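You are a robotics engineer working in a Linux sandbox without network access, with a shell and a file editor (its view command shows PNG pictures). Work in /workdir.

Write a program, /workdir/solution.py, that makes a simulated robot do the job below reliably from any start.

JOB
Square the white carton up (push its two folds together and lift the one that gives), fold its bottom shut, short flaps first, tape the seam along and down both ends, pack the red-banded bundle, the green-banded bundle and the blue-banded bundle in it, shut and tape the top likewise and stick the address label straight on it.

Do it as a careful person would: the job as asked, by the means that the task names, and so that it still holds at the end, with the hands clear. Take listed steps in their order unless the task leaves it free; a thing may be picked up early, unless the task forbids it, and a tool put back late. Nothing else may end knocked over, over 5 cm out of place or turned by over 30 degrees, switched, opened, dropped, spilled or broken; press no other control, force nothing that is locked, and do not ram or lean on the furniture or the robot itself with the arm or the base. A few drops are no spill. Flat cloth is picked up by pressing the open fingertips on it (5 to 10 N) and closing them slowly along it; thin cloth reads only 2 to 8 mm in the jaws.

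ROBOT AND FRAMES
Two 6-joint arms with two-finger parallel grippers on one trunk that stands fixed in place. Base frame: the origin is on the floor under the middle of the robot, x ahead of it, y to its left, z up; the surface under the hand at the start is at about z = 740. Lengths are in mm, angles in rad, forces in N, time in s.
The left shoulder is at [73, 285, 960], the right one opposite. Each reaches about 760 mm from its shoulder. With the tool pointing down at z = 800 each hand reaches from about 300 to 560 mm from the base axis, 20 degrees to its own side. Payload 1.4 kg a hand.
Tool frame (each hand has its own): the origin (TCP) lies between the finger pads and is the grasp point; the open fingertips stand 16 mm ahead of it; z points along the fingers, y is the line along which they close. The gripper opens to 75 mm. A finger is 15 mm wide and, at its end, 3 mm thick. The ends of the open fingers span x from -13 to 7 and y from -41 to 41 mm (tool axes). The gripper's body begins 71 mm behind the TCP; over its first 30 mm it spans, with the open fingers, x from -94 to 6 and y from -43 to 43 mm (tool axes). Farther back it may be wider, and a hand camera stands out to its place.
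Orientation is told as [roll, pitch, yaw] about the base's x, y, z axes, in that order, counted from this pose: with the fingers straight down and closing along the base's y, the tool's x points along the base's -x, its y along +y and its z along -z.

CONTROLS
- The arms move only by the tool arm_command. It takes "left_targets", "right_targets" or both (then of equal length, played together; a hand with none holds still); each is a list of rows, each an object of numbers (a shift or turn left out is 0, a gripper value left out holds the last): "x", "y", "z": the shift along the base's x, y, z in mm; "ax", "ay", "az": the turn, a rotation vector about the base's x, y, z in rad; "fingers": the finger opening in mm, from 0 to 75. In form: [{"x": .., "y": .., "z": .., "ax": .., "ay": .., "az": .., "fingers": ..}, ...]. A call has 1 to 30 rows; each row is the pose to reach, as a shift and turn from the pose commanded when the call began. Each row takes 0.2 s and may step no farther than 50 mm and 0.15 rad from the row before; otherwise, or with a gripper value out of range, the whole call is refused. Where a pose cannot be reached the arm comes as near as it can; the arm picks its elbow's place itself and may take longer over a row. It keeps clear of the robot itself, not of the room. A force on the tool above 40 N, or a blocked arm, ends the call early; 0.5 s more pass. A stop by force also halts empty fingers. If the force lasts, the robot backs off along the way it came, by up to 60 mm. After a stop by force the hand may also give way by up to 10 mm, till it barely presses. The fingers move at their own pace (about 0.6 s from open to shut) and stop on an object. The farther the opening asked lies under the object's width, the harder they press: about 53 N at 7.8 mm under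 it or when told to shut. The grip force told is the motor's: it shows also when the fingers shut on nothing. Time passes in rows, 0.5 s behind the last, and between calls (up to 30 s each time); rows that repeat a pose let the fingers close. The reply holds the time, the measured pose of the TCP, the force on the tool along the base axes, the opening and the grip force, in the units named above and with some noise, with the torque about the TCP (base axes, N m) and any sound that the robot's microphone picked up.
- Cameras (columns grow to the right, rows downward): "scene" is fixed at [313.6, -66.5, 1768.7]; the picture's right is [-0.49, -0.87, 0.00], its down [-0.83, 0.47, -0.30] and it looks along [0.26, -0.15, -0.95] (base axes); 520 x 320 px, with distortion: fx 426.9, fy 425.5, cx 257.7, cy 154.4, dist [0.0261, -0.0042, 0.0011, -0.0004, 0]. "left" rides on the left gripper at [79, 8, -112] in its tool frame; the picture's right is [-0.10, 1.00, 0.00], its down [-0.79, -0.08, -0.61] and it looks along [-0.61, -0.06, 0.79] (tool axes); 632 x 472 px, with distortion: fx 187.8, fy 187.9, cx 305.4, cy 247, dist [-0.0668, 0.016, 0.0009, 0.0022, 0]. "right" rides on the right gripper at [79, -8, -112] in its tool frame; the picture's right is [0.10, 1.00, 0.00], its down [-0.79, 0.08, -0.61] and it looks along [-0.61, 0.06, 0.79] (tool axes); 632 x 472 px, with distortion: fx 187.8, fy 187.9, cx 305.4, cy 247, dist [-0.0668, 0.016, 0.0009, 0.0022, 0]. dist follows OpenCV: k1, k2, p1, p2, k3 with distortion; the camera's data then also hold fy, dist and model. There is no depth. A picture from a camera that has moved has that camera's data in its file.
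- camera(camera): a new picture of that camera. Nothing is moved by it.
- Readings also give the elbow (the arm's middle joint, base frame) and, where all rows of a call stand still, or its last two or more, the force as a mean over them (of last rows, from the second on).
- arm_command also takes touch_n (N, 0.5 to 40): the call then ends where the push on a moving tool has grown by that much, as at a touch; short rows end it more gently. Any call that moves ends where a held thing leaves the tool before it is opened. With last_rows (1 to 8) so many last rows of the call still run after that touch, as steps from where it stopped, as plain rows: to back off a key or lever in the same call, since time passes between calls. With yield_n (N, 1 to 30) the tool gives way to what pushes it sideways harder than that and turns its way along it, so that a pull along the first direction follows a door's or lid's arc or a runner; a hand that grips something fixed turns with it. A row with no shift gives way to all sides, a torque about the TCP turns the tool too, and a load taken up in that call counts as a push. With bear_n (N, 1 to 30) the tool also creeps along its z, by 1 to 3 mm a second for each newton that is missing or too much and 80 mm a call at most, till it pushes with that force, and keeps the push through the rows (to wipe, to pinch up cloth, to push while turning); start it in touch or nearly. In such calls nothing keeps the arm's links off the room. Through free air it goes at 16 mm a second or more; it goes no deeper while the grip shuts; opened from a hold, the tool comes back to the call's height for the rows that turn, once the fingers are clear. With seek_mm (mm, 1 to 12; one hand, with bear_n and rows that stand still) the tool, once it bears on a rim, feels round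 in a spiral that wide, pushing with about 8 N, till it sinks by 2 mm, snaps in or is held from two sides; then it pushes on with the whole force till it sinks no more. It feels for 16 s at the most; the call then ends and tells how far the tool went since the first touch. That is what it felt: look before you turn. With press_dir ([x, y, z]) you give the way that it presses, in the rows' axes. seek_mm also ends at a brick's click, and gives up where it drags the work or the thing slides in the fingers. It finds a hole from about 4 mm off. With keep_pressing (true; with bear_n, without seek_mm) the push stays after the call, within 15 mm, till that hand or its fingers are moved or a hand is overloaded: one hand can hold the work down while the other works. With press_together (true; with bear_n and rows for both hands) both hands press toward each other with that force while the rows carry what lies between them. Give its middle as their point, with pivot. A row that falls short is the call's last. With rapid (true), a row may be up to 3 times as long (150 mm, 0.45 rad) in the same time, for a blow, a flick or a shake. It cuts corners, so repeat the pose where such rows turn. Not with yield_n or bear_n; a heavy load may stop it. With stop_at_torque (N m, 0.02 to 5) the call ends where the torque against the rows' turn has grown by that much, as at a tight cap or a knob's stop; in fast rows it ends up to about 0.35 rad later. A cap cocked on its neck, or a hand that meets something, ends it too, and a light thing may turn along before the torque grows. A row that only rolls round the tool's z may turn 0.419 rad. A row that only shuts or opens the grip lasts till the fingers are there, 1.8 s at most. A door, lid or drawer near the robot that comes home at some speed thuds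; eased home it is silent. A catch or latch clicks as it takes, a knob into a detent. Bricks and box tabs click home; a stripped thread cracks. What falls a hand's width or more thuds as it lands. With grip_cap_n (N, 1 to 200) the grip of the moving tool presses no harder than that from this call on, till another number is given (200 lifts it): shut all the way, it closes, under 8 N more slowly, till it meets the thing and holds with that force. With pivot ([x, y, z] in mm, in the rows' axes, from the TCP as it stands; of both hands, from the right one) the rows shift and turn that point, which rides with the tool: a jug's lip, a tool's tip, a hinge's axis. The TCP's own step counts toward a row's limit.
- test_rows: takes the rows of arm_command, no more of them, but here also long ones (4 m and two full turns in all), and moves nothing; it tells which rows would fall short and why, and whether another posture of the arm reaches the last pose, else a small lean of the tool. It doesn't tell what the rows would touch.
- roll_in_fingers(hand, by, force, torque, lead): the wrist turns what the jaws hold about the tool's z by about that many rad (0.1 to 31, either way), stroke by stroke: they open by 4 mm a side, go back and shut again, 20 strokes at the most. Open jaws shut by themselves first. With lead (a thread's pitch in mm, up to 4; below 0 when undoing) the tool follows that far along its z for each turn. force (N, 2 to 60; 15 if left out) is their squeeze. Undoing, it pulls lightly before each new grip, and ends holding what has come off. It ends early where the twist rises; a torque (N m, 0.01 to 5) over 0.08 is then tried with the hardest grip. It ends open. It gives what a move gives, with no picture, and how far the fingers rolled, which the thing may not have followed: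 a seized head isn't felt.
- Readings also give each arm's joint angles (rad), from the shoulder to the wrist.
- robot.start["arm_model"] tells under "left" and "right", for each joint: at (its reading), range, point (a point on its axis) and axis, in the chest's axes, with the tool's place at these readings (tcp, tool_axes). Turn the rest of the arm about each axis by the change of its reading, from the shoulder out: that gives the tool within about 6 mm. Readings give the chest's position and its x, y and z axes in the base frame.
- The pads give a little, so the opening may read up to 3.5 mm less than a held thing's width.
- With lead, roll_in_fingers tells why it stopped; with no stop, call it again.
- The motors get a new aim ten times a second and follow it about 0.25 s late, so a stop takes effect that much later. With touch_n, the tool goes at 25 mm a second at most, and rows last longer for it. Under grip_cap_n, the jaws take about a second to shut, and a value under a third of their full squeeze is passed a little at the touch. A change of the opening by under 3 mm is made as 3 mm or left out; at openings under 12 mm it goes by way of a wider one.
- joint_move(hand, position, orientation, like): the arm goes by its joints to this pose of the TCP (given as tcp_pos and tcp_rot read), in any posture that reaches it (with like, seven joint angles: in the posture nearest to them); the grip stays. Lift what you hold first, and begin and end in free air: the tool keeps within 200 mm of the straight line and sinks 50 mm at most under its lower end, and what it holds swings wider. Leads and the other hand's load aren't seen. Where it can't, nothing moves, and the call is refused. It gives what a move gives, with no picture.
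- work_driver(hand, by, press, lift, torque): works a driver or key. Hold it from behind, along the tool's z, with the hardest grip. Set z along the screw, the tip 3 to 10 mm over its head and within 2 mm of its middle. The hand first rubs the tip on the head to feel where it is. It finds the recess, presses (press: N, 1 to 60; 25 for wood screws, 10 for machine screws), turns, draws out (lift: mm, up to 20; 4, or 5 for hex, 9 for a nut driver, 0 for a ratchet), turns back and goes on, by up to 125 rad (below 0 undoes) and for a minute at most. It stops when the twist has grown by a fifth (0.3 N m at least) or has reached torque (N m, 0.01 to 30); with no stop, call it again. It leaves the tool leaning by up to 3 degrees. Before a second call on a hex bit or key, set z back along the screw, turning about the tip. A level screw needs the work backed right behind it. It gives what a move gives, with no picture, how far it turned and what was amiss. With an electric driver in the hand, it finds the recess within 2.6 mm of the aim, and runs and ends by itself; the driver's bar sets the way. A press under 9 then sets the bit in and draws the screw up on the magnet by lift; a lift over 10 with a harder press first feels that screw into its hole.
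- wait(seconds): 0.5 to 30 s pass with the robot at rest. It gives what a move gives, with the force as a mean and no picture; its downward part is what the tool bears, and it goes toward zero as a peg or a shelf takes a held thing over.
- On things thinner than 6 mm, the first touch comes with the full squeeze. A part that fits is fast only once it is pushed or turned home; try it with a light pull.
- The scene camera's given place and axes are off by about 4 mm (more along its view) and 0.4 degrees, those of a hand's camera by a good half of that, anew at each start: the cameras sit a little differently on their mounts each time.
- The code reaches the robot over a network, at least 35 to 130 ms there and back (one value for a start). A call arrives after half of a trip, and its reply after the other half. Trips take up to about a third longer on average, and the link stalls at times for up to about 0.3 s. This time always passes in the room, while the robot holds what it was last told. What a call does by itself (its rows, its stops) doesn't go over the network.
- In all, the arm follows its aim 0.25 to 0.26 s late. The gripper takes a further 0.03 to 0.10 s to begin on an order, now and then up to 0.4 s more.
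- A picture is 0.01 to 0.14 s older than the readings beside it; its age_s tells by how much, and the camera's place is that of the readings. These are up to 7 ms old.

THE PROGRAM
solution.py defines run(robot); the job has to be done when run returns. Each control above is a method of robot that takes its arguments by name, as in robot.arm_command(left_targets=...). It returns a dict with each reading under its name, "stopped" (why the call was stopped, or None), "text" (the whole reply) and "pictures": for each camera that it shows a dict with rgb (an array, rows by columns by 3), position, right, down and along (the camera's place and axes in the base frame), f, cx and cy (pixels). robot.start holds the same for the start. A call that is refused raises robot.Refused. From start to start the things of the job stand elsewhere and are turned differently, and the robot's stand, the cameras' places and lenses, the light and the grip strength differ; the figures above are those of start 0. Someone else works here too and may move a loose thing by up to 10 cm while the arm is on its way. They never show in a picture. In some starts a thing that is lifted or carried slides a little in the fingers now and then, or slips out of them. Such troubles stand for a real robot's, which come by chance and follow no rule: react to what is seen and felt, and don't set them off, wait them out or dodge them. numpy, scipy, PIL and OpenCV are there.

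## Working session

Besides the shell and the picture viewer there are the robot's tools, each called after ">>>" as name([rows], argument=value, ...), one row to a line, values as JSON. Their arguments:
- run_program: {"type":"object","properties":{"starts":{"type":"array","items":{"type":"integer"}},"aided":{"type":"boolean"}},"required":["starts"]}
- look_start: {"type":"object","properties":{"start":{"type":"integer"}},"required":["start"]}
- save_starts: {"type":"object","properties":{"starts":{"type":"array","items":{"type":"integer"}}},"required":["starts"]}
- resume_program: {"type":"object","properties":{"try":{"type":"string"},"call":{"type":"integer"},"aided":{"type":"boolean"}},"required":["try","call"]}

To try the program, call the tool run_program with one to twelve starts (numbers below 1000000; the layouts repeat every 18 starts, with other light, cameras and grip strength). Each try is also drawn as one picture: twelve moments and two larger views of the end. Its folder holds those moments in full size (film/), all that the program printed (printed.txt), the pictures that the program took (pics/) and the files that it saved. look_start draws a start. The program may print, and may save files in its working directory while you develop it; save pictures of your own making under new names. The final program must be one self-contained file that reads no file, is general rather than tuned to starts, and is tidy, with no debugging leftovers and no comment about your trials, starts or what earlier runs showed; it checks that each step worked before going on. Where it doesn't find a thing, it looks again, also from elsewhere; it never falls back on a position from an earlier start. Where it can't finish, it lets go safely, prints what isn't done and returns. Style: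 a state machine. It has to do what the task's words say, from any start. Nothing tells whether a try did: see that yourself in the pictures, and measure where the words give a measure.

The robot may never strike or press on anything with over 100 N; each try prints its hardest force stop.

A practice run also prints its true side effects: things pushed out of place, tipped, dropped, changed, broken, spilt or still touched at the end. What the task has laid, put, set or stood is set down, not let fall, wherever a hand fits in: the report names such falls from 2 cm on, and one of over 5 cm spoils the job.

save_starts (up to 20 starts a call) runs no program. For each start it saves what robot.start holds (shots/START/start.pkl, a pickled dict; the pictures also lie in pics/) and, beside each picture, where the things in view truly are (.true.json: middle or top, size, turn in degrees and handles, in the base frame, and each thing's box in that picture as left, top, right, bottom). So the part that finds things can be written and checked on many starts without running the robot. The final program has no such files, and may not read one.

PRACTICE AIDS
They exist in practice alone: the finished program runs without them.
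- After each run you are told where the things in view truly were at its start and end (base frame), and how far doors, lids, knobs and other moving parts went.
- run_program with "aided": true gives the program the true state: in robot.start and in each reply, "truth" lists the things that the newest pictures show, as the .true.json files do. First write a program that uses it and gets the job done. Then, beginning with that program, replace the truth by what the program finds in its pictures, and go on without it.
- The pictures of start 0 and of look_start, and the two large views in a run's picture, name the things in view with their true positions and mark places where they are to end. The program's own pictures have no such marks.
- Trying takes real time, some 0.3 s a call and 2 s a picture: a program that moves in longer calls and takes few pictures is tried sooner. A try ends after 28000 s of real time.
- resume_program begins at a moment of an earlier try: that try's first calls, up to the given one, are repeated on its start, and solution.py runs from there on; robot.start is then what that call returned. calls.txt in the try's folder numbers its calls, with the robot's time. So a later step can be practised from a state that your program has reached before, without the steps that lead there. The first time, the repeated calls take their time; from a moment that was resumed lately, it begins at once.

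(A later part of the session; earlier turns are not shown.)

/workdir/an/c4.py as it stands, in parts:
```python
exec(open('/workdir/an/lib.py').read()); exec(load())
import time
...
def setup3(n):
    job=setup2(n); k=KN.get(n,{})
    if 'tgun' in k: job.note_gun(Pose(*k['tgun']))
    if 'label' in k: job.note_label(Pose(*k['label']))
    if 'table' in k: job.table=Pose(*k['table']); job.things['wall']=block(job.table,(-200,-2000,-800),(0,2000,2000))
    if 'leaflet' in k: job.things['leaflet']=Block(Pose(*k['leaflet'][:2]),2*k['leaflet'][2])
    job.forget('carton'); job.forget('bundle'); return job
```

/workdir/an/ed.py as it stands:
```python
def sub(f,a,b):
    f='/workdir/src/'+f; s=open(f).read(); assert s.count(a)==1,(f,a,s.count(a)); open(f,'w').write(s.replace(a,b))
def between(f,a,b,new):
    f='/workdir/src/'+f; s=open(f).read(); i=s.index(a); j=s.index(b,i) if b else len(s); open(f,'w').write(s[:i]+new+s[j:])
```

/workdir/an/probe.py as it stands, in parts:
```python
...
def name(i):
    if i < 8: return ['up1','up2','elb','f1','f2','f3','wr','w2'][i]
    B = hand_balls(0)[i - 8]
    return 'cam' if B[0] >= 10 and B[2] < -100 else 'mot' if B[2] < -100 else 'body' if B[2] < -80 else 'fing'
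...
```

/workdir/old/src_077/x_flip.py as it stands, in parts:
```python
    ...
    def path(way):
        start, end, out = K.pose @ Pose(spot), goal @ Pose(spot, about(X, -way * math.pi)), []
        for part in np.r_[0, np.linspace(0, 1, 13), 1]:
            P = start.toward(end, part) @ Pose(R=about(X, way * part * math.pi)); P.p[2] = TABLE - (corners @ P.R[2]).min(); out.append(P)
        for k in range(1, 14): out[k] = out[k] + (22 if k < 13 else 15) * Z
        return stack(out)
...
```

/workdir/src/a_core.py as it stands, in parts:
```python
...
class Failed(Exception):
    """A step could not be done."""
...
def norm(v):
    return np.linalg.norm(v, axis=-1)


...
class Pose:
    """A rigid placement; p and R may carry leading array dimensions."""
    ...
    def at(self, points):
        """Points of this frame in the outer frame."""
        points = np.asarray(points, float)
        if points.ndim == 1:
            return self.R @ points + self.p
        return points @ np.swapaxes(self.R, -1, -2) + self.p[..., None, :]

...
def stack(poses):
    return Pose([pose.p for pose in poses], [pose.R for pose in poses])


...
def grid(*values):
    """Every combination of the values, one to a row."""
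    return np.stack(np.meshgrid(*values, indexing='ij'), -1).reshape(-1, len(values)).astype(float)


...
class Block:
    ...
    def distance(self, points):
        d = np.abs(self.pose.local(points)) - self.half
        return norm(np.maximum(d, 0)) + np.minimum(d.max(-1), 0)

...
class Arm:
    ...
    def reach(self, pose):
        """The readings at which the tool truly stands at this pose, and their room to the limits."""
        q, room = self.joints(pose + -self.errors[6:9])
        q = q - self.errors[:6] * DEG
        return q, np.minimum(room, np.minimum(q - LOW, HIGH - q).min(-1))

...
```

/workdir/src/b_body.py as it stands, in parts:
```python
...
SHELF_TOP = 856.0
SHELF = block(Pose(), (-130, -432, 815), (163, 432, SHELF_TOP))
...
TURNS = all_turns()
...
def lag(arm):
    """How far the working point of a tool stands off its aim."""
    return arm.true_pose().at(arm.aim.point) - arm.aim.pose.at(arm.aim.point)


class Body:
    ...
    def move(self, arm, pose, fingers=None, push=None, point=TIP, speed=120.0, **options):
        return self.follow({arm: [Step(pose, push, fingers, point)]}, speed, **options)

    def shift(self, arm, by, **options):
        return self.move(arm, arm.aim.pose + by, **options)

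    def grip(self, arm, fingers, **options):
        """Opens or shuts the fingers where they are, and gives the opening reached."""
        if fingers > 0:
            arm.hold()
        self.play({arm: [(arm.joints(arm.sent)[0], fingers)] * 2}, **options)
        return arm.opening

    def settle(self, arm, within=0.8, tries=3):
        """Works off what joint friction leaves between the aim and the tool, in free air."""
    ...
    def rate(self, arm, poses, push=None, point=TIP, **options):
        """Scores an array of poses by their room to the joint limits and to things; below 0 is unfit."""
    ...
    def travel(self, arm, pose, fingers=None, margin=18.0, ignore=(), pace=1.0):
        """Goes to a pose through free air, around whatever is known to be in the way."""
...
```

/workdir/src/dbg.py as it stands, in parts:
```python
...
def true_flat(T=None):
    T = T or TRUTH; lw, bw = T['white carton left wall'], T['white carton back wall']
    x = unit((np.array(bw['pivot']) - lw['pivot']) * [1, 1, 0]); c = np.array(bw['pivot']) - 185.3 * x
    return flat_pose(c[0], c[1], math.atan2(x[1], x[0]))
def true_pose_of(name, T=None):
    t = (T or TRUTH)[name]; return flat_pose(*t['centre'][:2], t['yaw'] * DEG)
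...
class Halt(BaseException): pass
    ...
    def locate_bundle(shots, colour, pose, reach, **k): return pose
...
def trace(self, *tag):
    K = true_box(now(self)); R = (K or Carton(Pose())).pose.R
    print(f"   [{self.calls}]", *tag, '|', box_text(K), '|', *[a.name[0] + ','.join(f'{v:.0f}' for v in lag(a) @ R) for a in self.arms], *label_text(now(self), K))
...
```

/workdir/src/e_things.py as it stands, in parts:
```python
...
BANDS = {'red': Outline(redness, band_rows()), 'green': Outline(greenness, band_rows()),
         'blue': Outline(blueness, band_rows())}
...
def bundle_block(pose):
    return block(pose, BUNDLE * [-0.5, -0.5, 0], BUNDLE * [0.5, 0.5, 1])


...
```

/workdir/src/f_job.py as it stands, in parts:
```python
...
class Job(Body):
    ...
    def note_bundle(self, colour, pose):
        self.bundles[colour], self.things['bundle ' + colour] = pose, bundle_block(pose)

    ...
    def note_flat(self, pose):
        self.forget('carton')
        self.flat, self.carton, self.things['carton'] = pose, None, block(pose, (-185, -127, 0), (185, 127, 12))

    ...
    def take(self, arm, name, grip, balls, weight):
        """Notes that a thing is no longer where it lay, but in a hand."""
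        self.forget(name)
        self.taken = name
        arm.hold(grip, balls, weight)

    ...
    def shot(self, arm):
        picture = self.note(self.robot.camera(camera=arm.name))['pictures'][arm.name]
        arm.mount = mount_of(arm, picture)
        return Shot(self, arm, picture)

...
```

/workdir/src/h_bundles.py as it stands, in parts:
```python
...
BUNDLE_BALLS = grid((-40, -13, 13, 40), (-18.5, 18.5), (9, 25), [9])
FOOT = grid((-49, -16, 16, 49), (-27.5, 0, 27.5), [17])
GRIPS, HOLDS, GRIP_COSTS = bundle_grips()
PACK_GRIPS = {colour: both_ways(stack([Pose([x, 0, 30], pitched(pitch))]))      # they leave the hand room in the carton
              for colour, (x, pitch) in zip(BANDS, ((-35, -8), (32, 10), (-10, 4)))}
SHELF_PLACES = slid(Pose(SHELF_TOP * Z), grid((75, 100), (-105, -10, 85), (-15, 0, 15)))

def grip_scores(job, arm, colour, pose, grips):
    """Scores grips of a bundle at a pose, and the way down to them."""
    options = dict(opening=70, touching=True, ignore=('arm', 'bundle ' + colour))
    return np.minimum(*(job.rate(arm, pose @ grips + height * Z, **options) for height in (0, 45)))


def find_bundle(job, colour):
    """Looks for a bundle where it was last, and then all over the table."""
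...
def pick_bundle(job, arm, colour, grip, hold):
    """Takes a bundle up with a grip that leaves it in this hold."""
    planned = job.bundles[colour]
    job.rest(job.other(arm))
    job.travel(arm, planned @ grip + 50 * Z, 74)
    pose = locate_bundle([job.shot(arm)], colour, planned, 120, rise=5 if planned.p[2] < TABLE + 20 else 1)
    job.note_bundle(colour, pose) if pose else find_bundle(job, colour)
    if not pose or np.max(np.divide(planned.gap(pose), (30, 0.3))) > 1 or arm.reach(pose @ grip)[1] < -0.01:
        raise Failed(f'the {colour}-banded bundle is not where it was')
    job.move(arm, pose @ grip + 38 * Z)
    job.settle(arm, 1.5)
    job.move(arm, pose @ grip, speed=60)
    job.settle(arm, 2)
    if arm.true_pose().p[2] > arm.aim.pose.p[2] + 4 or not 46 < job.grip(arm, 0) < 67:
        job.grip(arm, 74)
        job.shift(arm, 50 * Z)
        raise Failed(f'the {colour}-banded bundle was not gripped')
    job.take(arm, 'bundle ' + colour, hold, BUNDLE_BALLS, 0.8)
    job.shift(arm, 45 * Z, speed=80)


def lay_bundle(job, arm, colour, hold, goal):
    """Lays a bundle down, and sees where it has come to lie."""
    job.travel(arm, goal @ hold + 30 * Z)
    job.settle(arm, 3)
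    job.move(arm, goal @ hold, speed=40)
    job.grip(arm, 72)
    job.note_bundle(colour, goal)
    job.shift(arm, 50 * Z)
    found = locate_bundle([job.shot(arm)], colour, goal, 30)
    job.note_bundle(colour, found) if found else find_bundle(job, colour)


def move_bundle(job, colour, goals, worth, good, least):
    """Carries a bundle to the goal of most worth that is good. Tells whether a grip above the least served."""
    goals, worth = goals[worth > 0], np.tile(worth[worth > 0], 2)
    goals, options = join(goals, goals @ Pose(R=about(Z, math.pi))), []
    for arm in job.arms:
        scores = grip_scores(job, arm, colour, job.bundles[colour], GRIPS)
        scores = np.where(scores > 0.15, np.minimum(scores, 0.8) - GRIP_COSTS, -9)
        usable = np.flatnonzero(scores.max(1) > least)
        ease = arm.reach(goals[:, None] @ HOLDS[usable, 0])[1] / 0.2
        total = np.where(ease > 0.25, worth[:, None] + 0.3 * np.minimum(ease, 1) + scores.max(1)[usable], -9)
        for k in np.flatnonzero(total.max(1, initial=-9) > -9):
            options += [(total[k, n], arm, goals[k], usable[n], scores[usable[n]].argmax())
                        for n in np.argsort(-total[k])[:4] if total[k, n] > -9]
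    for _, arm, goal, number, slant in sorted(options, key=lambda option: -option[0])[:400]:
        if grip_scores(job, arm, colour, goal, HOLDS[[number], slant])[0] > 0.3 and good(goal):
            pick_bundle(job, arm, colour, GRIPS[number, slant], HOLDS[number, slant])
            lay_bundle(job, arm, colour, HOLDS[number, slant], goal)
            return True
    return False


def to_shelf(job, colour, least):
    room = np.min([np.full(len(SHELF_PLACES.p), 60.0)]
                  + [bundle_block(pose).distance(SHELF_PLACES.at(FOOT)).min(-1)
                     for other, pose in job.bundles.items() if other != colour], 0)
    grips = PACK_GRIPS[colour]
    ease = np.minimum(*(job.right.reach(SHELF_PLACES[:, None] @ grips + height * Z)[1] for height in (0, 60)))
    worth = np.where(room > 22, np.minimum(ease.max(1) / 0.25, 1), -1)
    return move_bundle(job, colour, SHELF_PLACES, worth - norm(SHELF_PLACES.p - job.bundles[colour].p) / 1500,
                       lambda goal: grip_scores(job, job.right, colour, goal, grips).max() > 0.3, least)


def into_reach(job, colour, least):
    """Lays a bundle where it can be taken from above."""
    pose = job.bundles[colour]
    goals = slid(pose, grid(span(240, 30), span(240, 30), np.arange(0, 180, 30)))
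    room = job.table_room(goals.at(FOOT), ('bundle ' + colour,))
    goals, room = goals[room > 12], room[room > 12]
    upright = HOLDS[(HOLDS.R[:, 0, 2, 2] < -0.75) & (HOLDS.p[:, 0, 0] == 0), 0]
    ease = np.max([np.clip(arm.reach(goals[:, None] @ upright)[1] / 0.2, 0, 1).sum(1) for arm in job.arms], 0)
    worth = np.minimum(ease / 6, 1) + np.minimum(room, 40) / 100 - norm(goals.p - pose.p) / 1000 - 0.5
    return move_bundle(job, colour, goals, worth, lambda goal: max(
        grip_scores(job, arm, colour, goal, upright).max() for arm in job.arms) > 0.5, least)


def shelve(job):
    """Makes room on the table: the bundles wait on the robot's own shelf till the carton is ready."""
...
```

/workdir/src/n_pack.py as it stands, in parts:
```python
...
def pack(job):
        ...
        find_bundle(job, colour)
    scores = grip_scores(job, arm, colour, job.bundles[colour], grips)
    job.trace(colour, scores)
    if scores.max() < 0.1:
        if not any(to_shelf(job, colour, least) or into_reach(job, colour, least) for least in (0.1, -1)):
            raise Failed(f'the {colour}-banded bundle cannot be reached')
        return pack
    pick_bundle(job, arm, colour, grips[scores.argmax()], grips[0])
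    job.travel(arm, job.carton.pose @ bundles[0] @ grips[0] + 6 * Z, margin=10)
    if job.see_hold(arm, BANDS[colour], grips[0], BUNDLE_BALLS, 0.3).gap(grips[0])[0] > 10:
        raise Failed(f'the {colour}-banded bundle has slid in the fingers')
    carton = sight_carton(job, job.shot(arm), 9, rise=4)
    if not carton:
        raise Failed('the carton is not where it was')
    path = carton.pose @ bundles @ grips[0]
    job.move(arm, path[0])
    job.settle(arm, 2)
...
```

```bash
cd /workdir && cat > /tmp/e.py <<'EOF'
import sys; sys.path.insert(0,'/workdir/an')
from ed import *
sub('h_bundles.py', "grid((75, 100), (-105, -10, 85), (-15, 0, 15)))", "grid((92, 116), (-105, -10, 85), (-15, 0, 15)))\nCROSSING = np.array([(290, -215, 900), (130, -135, 940)])      # where the table comes nearest to the shelf")
between('h_bundles.py', "    job.move(arm, pose @ grip + 38 * Z)", "def move_bundle", '''    job.move(arm, pose @ grip + 38 * Z)
    job.settle(arm, 3, 2)
    job.move(arm, pose @ grip, speed=60)
    if lag(arm)[2] < 16:
        job.settle(arm, 4, 2)
    job.trace('at the bundle')
    if lag(arm)[2] > 6 or norm(lag(arm)) > 11 or not 46 < job.grip(arm, 0) < 67:
        job.grip(arm, 74)
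        job.shift(arm, 50 * Z)
        raise Failed(f'the {colour}-banded bundle was not gripped')
    job.take(arm, 'bundle ' + colour, hold, BUNDLE_BALLS, 0.8)
    job.shift(arm, 45 * Z, speed=80)


def carry_bundle(job, arm, pose, margin=18.0):
    """Takes a bundle to a pose of the tool, keeping it above the table or the shelf as far as can be."""
    here, there = (SHELF.distance(one.p * [1, 1, 0] + (SHELF_TOP - 5) * Z) < 30 for one in (arm.aim.pose, pose))
    for spot in CROSSING[::1 if there else -1] if here != there else ():
        poses = Pose(spot, TURNS[TURNS[:, 2, 2] < -0.3])
        q, score = arm.reach(poses)[0], job.rate(arm, poses)
        effort = norm(q - arm.q) + norm(q - arm.reach(pose)[0])
        if score.max() > 0.7:
            job.travel(arm, poses[np.where(score > 0.7, effort, np.inf).argmin()], margin=margin)
    job.travel(arm, pose, margin=margin)


def lay_bundle(job, arm, colour, hold, goal):
    """Lays a bundle down, and sees where it has come to lie."""
    carry_bundle(job, arm, goal @ hold + 30 * Z)
    job.settle(arm, 4, 2)
    job.move(arm, goal @ hold, speed=40)
    job.grip(arm, 72)
    job.note_bundle(colour, goal)
    job.shift(arm, 50 * Z)
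    found = locate_bundle([job.shot(arm)], colour, goal, 30)
    job.note_bundle(colour, found) if found else find_bundle(job, colour)


''')
between('h_bundles.py', "def to_shelf(", "def into_reach", '''def to_shelf(job, colour, least):
    room = np.min([np.full(len(SHELF_PLACES.p), 60.0)]
                  + [bundle_block(pose).distance(SHELF_PLACES.at(FOOT)).min(-1)
                     for other, pose in job.bundles.items() if other != colour], 0)
    ease = grip_scores(job, job.right, colour, SHELF_PLACES[:, None], PACK_GRIPS[colour]).max(1)
    worth = np.where((room > 22) & (ease > 0.3), np.minimum(ease, 0.8) + 0.6, -1)
    return move_bundle(job, colour, SHELF_PLACES, worth - norm(SHELF_PLACES.p - job.bundles[colour].p) / 1500,
                       lambda goal: True, least)


''')
sub('n_pack.py', "job.travel(arm, job.carton.pose @ bundles[0] @ grips[0] + 6 * Z, margin=10)", "carry_bundle(job, arm, job.carton.pose @ bundles[0] @ grips[0] + 6 * Z, 10)")
EOF
python3 /tmp/e.py; cat > an/m12.py <<'EOF'
exec(open('/workdir/an/c4.py').read())
def pick_bundle(job,arm,colour,grip,hold):
    q,room=arm.reach(job.bundles[colour]@grip); sc=grip_scores(job,arm,colour,job.bundles[colour],stack([grip]))[0]
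    k=np.argwhere(norm(GRIPS.p-grip.p)+norm((GRIPS.R-grip.R).reshape(*GRIPS.p.shape[:2],9))<1e-6)[0]
    out.append(f"{colour[0]}{arm.name[0].upper()} s{sc:.1f} c{GRIP_COSTS[k[0],k[1]]:.2f} p{math.degrees(math.acos(-grip.R[2,2])):.0f}")
def lay_bundle(job,arm,colour,hold,goal): job.note_bundle(colour,goal); out.append(f"->{goal.p[0]:.0f},{goal.p[1]:.0f};")
for n in map(int,sys.argv[1:]):
    job=setup3(n); job.note_flat(true_flat()); out=[]; t=time.time()
    for c in BANDS: job.note_bundle(c,true_pose_of(c+'-banded bundle'))
    try:
        for it in range(8):
            if shelve(job) is not shelve: break
    except Failed as e: out.append(str(e))
    print(n,*out,f't{time.time()-t:.0f}',flush=True)
EOF
(python3 an/m12.py 0 1 2 3 4 5 6 7 8 > /tmp/o1 & python3 an/m12.py 9 10 11 12 13 14 15 16 17 > /tmp/o2; wait; cat /tmp/o1 /tmp/o2)
```

```text
0 gR s1.0 c0.00 p0 ->116,-105; bR s0.8 c0.29 p20 ->116,-10; rR s0.8 c0.42 p51 ->92,85; t1
1 rL s0.8 c0.26 p51 ->116,-105; gL s1.0 c0.02 p10 ->116,-10; bR s1.0 c0.05 p30 ->116,85; t1
2 rL s0.8 c0.29 p31 ->116,-10; gR s1.0 c0.02 p10 ->116,-105; bR s1.0 c0.05 p30 ->116,85; t1
3 rL s1.0 c0.03 p20 ->116,85; gL s1.0 c0.00 p0 ->116,-105; bR s1.0 c0.03 p20 ->116,-10; t1
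4 rR s1.0 c0.05 p30 ->116,-10; gR s1.0 c0.00 p0 ->116,-105; bR s1.0 c0.02 p10 ->116,85; t1
5 rL s0.9 c0.16 p14 ->116,85; gL s1.0 c0.00 p0 ->116,-10; bL s1.0 c0.07 p40 ->92,-105; t1
6 rR s1.0 c0.00 p0 ->116,-105; gL s1.0 c0.00 p0 ->116,-10; bL s1.0 c0.05 p30 ->116,85; t2
7 rL s1.0 c0.15 p30 ->116,85; gL s1.0 c0.00 p0 ->116,-10; bL s0.7 c0.12 p50 ->92,-105; t1
8 rL s0.9 c0.03 p20 ->116,85; gR s1.0 c0.00 p0 ->116,-105; bR s1.0 c0.00 p0 ->116,-10; t2
9 rL s1.0 c0.00 p0 ->116,-10; bR s1.0 c0.05 p30 ->116,-105; no bundle can be reached t1
10 gR s1.0 c0.00 p0 ->116,-10; bR s0.9 c0.15 p30 ->116,85; rL s0.8 c0.42 p51 ->92,-105; t1
11 gL s1.0 c0.00 p0 ->116,85; bL s1.0 c0.03 p20 ->116,-10; rL s1.0 c0.35 p44 ->116,-105; t1
12 gL s1.0 c0.05 p30 ->116,-10; bR s0.9 c0.02 p10 ->116,-105; rR s0.9 c0.82 p53 ->92,85; t1
13 rL s1.0 c0.07 p40 ->116,-105; gR s1.0 c0.00 p0 ->116,-10; bR s0.9 c0.00 p0 ->116,85; t1
14 rL s0.8 c0.19 p31 ->116,85; gL s1.0 c0.00 p0 ->116,-10; bL s1.0 c0.03 p20 ->116,-105; t1
15 rL s1.0 c0.02 p10 ->116,-10; gL s1.0 c0.00 p0 ->116,-105; bR s0.8 c0.03 p20 ->116,85; t1
16 rL s1.0 c0.07 p40 ->116,-105; gL s1.0 c0.00 p0 ->116,-10; bR s1.0 c0.00 p0 ->116,85; t1
17 rR s1.0 c0.17 p40 ->116,85; gR s1.0 c0.03 p20 ->116,-10; bR s1.0 c0.05 p30 ->116,-105; t1
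```

```bash
cd /workdir && ls && wc -l src/*.py && cat mk.sh go.sh f.sh && cat src/e4.py src/dbg.py
```

```text
__pycache__
an
crop.py
dev
dry.py
f.sh
film.py
go.sh
kin0.py
lg.py
mk.py
mk.sh
old
p.sh
p2.sh
p3.sh
pics
pr.sh
runs
shots
show.py
solution.py
src
start0
v
   348 src/a_core.py
   322 src/b_body.py
   286 src/c_see.py
   157 src/d_carton.py
   157 src/dbg.py
    16 src/e1.py
     7 src/e2.py
    19 src/e3.py
    11 src/e4.py
    23 src/e5.py
    74 src/e_things.py
   116 src/f_job.py
   119 src/g_survey.py
   162 src/h_bundles.py
   157 src/i_open.py
   194 src/j_stand.py
   142 src/k_shut.py
   152 src/l_gun.py
   175 src/l_tape.py
   108 src/m_flip.py
    64 src/n_pack.py
   229 src/o_label.py
    88 src/w_run.py
  3126 total
#!/bin/bash
python3 /workdir/mk.py "$@"
#!/bin/bash
# go.sh eN.py RUN CALL : build and dry-run
cd /workdir; ./mk.sh $1 $2 $3 && timeout 550 python3 dry.py $2 $3 2>&1 | cut -c1-180 | grep -v '^ *$' | tail -${4:-12}
#!/bin/bash
# f.sh RUN [width]: the failures and stops of each try of a run
for d in $(ls -d /workdir/runs/$1* | sort -V); do echo "== $(basename $d) $(grep -o 'real=[0-9]*' $d/printed.txt | tail -1)"; grep -E "FAIL|STOP|SHORT|LEAN|NEAR|HEARD|Not done|straight|packed," $d/printed.txt | sed "s,  *, ,g; s/ FAIL / /; s/Failed //; s/ at: / @/" | cut -c1-${2:-130} | head -${3:-8}; done
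MOST_FAILS = 4
traced('sight_carton', lambda r, job, s, *a, **k: f'{s.call}{s.arm.name[0]} {r and kdiff(r, true_box(s.truth))}')
traced('find_carton', lambda r, job, *a, **k: kdiff(r, true_box(now(job))))
def true_gun(T): return true_pose_of('red tape gun', T) @ Pose([31.4, 6.2, 29])
traced('locate', lambda r, shots, o, *a, **k: f"{shots[0].call} {r[1]:.2f} " + (f"{off(r[0], true_gun(shots[0].truth))} z{r[0].p[2] - GUN_HEIGHT:.0f}" if o is GUN and 'red tape gun' in shots[0].truth else
       f"{off(r[0], true_pose_of('address label', shots[0].truth), 180)} z{r[0].p[2] - shots[0].truth['address label']['centre'][2]:.0f}" if o is LABEL and 'address label' in shots[0].truth else ''))
def main(job):
    work(job, globals()[FIRST] if STATE else survey)
UNTIL = ()
if DRY:
    def check_tape(job): job.seams += 1; return return_gun if job.carton.taped else turn_over


import pickle, time, os, base64, zlib
np.set_printoptions(precision=2, suppress=True, linewidth=200)
TRUTH, BASE, STATE, DRY = {}, 0, None, 'DRY' in os.environ
def keep(name, what):
    with open(name, 'ab') as f: pickle.dump(what, f)
_note = Body.note
def note(self, reply):
    self.reply = reply; self.calls = getattr(self, 'calls', BASE - 1) + 1
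    keep('log.pkl', {k: v for k, v in reply.items() if k not in ('pictures', 'arm_model')})
    for t in reply.get('truth') or []: TRUTH[t['name']] = t
    if reply.get('stopped'): print("STOP", self.calls, reply['stopped'][:150])
    for k in reply:
        if 'out of reach' in k: print("SHORT", self.calls, k[:5], reply[k])
    for l in reply.get('text', '').split('\n'):
        if 'leant' in l: print("LEAN", self.calls, l[4:9], l.split(',')[-1], l[10:18])
    if reply.get('heard', 'rip').replace('rip', '').strip(', '): print("HEARD", self.calls, reply['heard'])
    _note(self, reply)
    for a in self.arms if getattr(self, 'things', None) and self.left.q is not None and self.right.q is not None else ():
        c, r = a.balls(a.q, a.opening)
        for n in ('wall', 'leaflet', 'feeder head'):
            d = (self.things[n].distance(c) - r).min() if n in self.things else 99
            if d < 2 and NEAR.get((a.name, n)) != round(d): print('NEAR', self.calls, a.name, n, round(d)); NEAR[a.name, n] = round(d)
    return reply
NEAR = {}
Body.note = note
def plain(o, top=False):
    if isinstance(o, Arm) and not top: return ('@arm', o.name)
    if isinstance(o, (Body, np.random.Generator, Shot)) and not top: return ('@body',)
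    if callable(o): return ('@f', o.__name__)
    if type(o).__name__ in globals() and hasattr(o, '__dict__') and isinstance(globals()[type(o).__name__], type):
        return ('@', type(o).__name__, {k: plain(v) for k, v in o.__dict__.items() if k not in ('robot', 'reply', 'random', 'calls')})
    if isinstance(o, dict): return ('@d', [(plain(k), plain(v)) for k, v in o.items()])
    if isinstance(o, list): return [plain(v) for v in o]
    if isinstance(o, tuple): return ('@t', [plain(v) for v in o])
    return o
def unplain(o, b):
    if isinstance(o, list): return [unplain(v, b) for v in o]
    if not isinstance(o, tuple): return o
    if o[0] == '@arm': return getattr(b, o[1])
    if o[0] == '@body': return None
    if o[0] == '@f': return globals()[o[1]]
    if o[0] == '@t': return tuple(unplain(v, b) for v in o[1])
    if o[0] == '@d': return {unplain(k, b): unplain(v, b) for k, v in o[1]}
    c = globals()[o[1]]; x = c.__new__(c); x.__dict__.update({k: unplain(v, b) for k, v in o[2].items()}); return x
def frozen(b): return dict(arms=[plain(a, True) for a in b.arms], job=plain(b, True), truth=dict(TRUTH))
def thaw(b, s):
    for a, d in zip(b.arms, s['arms']): a.__dict__.update(unplain(d, b).__dict__)
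    b.__dict__.update(unplain(s['job'], b).__dict__); TRUTH.update({**s['truth'], **TRUTH})
def dump(b, tag=None): keep('state.pkl', (b.calls, tag, pickle.dumps(frozen(b))))
def restore(b):
    thaw(b, pickle.loads(zlib.decompress(base64.b64decode(STATE))))
    if DRY: b.robot.P = {a.name: (a.sent.p, a.sent.R) for a in b.arms}
_shot = Job.shot
def shot_(self, arm):
    s = _shot(self, arm); s.call = self.calls; s.truth = {t['name']: t for t in self.reply.get('truth') or []}
    pic = {k: v for k, v in self.reply['pictures'][arm.name].items() if k != 'rgb'}
    keep('shots.pkl', (self.calls, arm.name, pic, frozen(self), s.truth)); return s
Job.shot = shot_
def true_flat(T=None):
    T = T or TRUTH; lw, bw = T['white carton left wall'], T['white carton back wall']
    x = unit((np.array(bw['pivot']) - lw['pivot']) * [1, 1, 0]); c = np.array(bw['pivot']) - 185.3 * x
    return flat_pose(c[0], c[1], math.atan2(x[1], x[0]))
def true_pose_of(name, T=None):
    t = (T or TRUTH)[name]; return flat_pose(*t['centre'][:2], t['yaw'] * DEG)
def off(A, B, turn_=360):
    return '(%.0f %.0f %.1f)' % (*(A.p - B.p)[:2], ((yaw_of(A) - yaw_of(B)) / DEG + turn_ / 2) % turn_ - turn_ / 2)
def why(b, arm, pose, **kw):
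    q, room = arm.reach(pose); out = {'room': round(float(room), 2)}
    names = list(b.things) + ['arm']
    for n in names:
        c = float(b.clearance(arm, q, ignore=tuple(m for m in names if m != n), touching=True, **kw))
        base = float(b.clearance(arm, q, ignore=tuple(names), touching=True, **kw))
        if c < base - 1e-6 and c < 20: out[n] = round(c)
    out['base'] = round(base); print('why', arm.name, out, np.round(q, 2))
def true_box(T):
    """The carton as the truth has it, upright, or None"""
    K = Carton(Pose()); A, B = [], []
    th = [t['now'] if 'back' not in n else 180 - t['now'] for U in (T, TRUTH) for n, t in U.items() if 'wall' in n and 'now' in t]
    if not th: return None
    K.skew = (90 - th[0]) * DEG
    for side in SIDES:
        ts = {'front': 'back', 'back': 'front'}.get(side, side); t = T.get(f'white carton {ts} wall')
        if t: A.append(K.wall(side).at([0, 0, 1.5])); B.append(t['centre'])
        for end, e in ((1, 'top'), (-1, 'bottom')):
            n = f'white carton {ts} {e} flap'; t = T.get(n) or TRUTH.get(n)
            if t: K.angles[side, end] = t['now'] * DEG
            if n in T: A.append(K.flap(side, end).at([0, 38.5, 1.5])); B.append(t['centre'])
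    if len(A) < 3: return None
    A, B = np.array(A), np.array(B); R = Rotation.align_vectors(B - B.mean(0), A - A.mean(0))[0].as_matrix()
    K.pose = Pose(B.mean(0) - R @ A.mean(0), R); fit_ = np.abs(K.pose.at(A) - B).max()
    if abs(R[2, 2]) > 0.7: K = K.righted()
    K.fit = fit_; K.n = len(A); return K
def box_text(K):
    if K is None: return 'no box'
    P = K.pose; fl = ' '.join(f"{s[0].upper()}{a / DEG:.0f}" for (s, e), a in K.angles.items() if e > 0) + ''.join(f" {s[0]}{a / DEG:.0f}" for (s, e), a in K.angles.items() if e < 0 and 3 < abs(a / DEG) < 86)
    return f"{np.round(P.p)} yaw {yaw_of(P) / DEG:.0f} {'' if P.R[2, 2] > 0.9995 else np.round(P.R[2], 2)} th {90 - K.skew / DEG:.0f} {fl}" + (f" fit {K.fit:.0f}" if getattr(K, 'fit', 0) > 4 else '')
def kdiff(K, T):
    if T is None: return '?'
    d = K.pose.p - T.pose.p
    return f"({d[0]:.0f} {d[1]:.0f} {d[2]:.0f} y{wrap(yaw_of(K.pose) - yaw_of(T.pose)) / DEG:.1f} s{(K.skew - T.skew) / DEG:.0f} " + ' '.join(f'{(K.angles[s, 1] - T.angles[s, 1]) / DEG:.0f}' for s in SIDES) + ')'
def now(b): return {t['name']: t for t in b.reply.get('truth') or []}
def show_box(b, tag=''): print(f"[{b.calls}] {tag} {box_text(true_box(now(b)))}")
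def brief(b, arm, F=None, point=TIP):
    F = F or Pose(); p = arm.true_pose()
    print(f"   {arm.name[0]} {np.round(F.local(p.at(point)))} off{np.round((p.at(point) - arm.aim.pose.at(point)) @ F.R)} F{np.round(-arm.force @ F.R)}")
UNTIL = ()
def enter(job, state):
    dump(job, state.__name__); print(f'[{job.calls}] ->', state.__name__, f"t={job.reply.get('t', 0):.0f} real={time.time() - T0:.0f}")
    if state.__name__ in UNTIL: raise Halt()
    try: return state(job)
    except Exception as e:
        import traceback; print('  FAIL', job.calls, type(e).__name__, e, 'at:', ' < '.join(f'{t.name}:{t.lineno}' for t in traceback.extract_tb(__import__('sys').exc_info()[2])[1:5]))
        FAILS.append(state)
        if len(FAILS) > MOST_FAILS: raise Halt()
        raise
class Halt(BaseException): pass
FAILS, MOST_FAILS = [], 0
T0 = time.time()
def resumed(robot):
    job = Job(robot)
    if STATE: restore(job)
    for a in job.arms: a.__dict__.setdefault('held', 0.0)
    job.__dict__.setdefault('packed', []); job.visits = Counter()
    if getattr(job, 'gun_hold', None): job.right.grasp, job.taken = job.gun_hold, 'gun'
    if 'label feeder' in job.things: job.forget('label'); job.note_label(job.label)
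    return job
def traced(name, text):
    f = globals()[name]
    def g(*a, **k):
        r = f(*a, **k); print('  ', name, text(r, *a, **k)); return r
    g.__name__ = name; globals()[name] = g
def bundle_off(c, P): return 'None' if not P else off(P, true_pose_of(c + '-banded bundle'), 180) if c + '-banded bundle' in TRUTH else '?'
if DRY:
    def locate_bundle(shots, colour, pose, reach, **k): return pose
    def locate(shots, outline, pose, *a, **k): return pose, 1.0
    def locate_carton(shot, carton, *a, **k): return carton, 1.0
    def locate_held(shot, outline, hold, doubt, arm=None): return hold + 0
    def locate_label(shots, pose, reach): return pose
    def fit_carton(shot, carton, *a, **k): return carton, 1.0
def trace(self, *tag):
    K = true_box(now(self)); R = (K or Carton(Pose())).pose.R
    print(f"   [{self.calls}]", *tag, '|', box_text(K), '|', *[a.name[0] + ','.join(f'{v:.0f}' for v in lag(a) @ R) for a in self.arms], *label_text(now(self), K))
def label_text(T, K):
    t = T.get('address label')
    if not t or not K or norm((np.array(t['centre']) - K.pose.p)[:2]) > 110: return []
    return ['| label', np.round(K.lid.local(t['centre'])), round((t['yaw'] - yaw_of(K.pose) / DEG) % 180 - 90), t.get('tilt')]
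Job.trace = trace
def run(robot):
    job = resumed(robot)
    try: main(job)
    except Halt: pass
    finally: dump(job, 'end'); print('end', job.calls); print(' ' * 2500)
if DRY:
    _tp = Arm.true_pose
    Arm.true_pose = lambda self, bent=None, errors=None: self.aim.pose if bent is None and self.aim else _tp(self, bent, errors)
```

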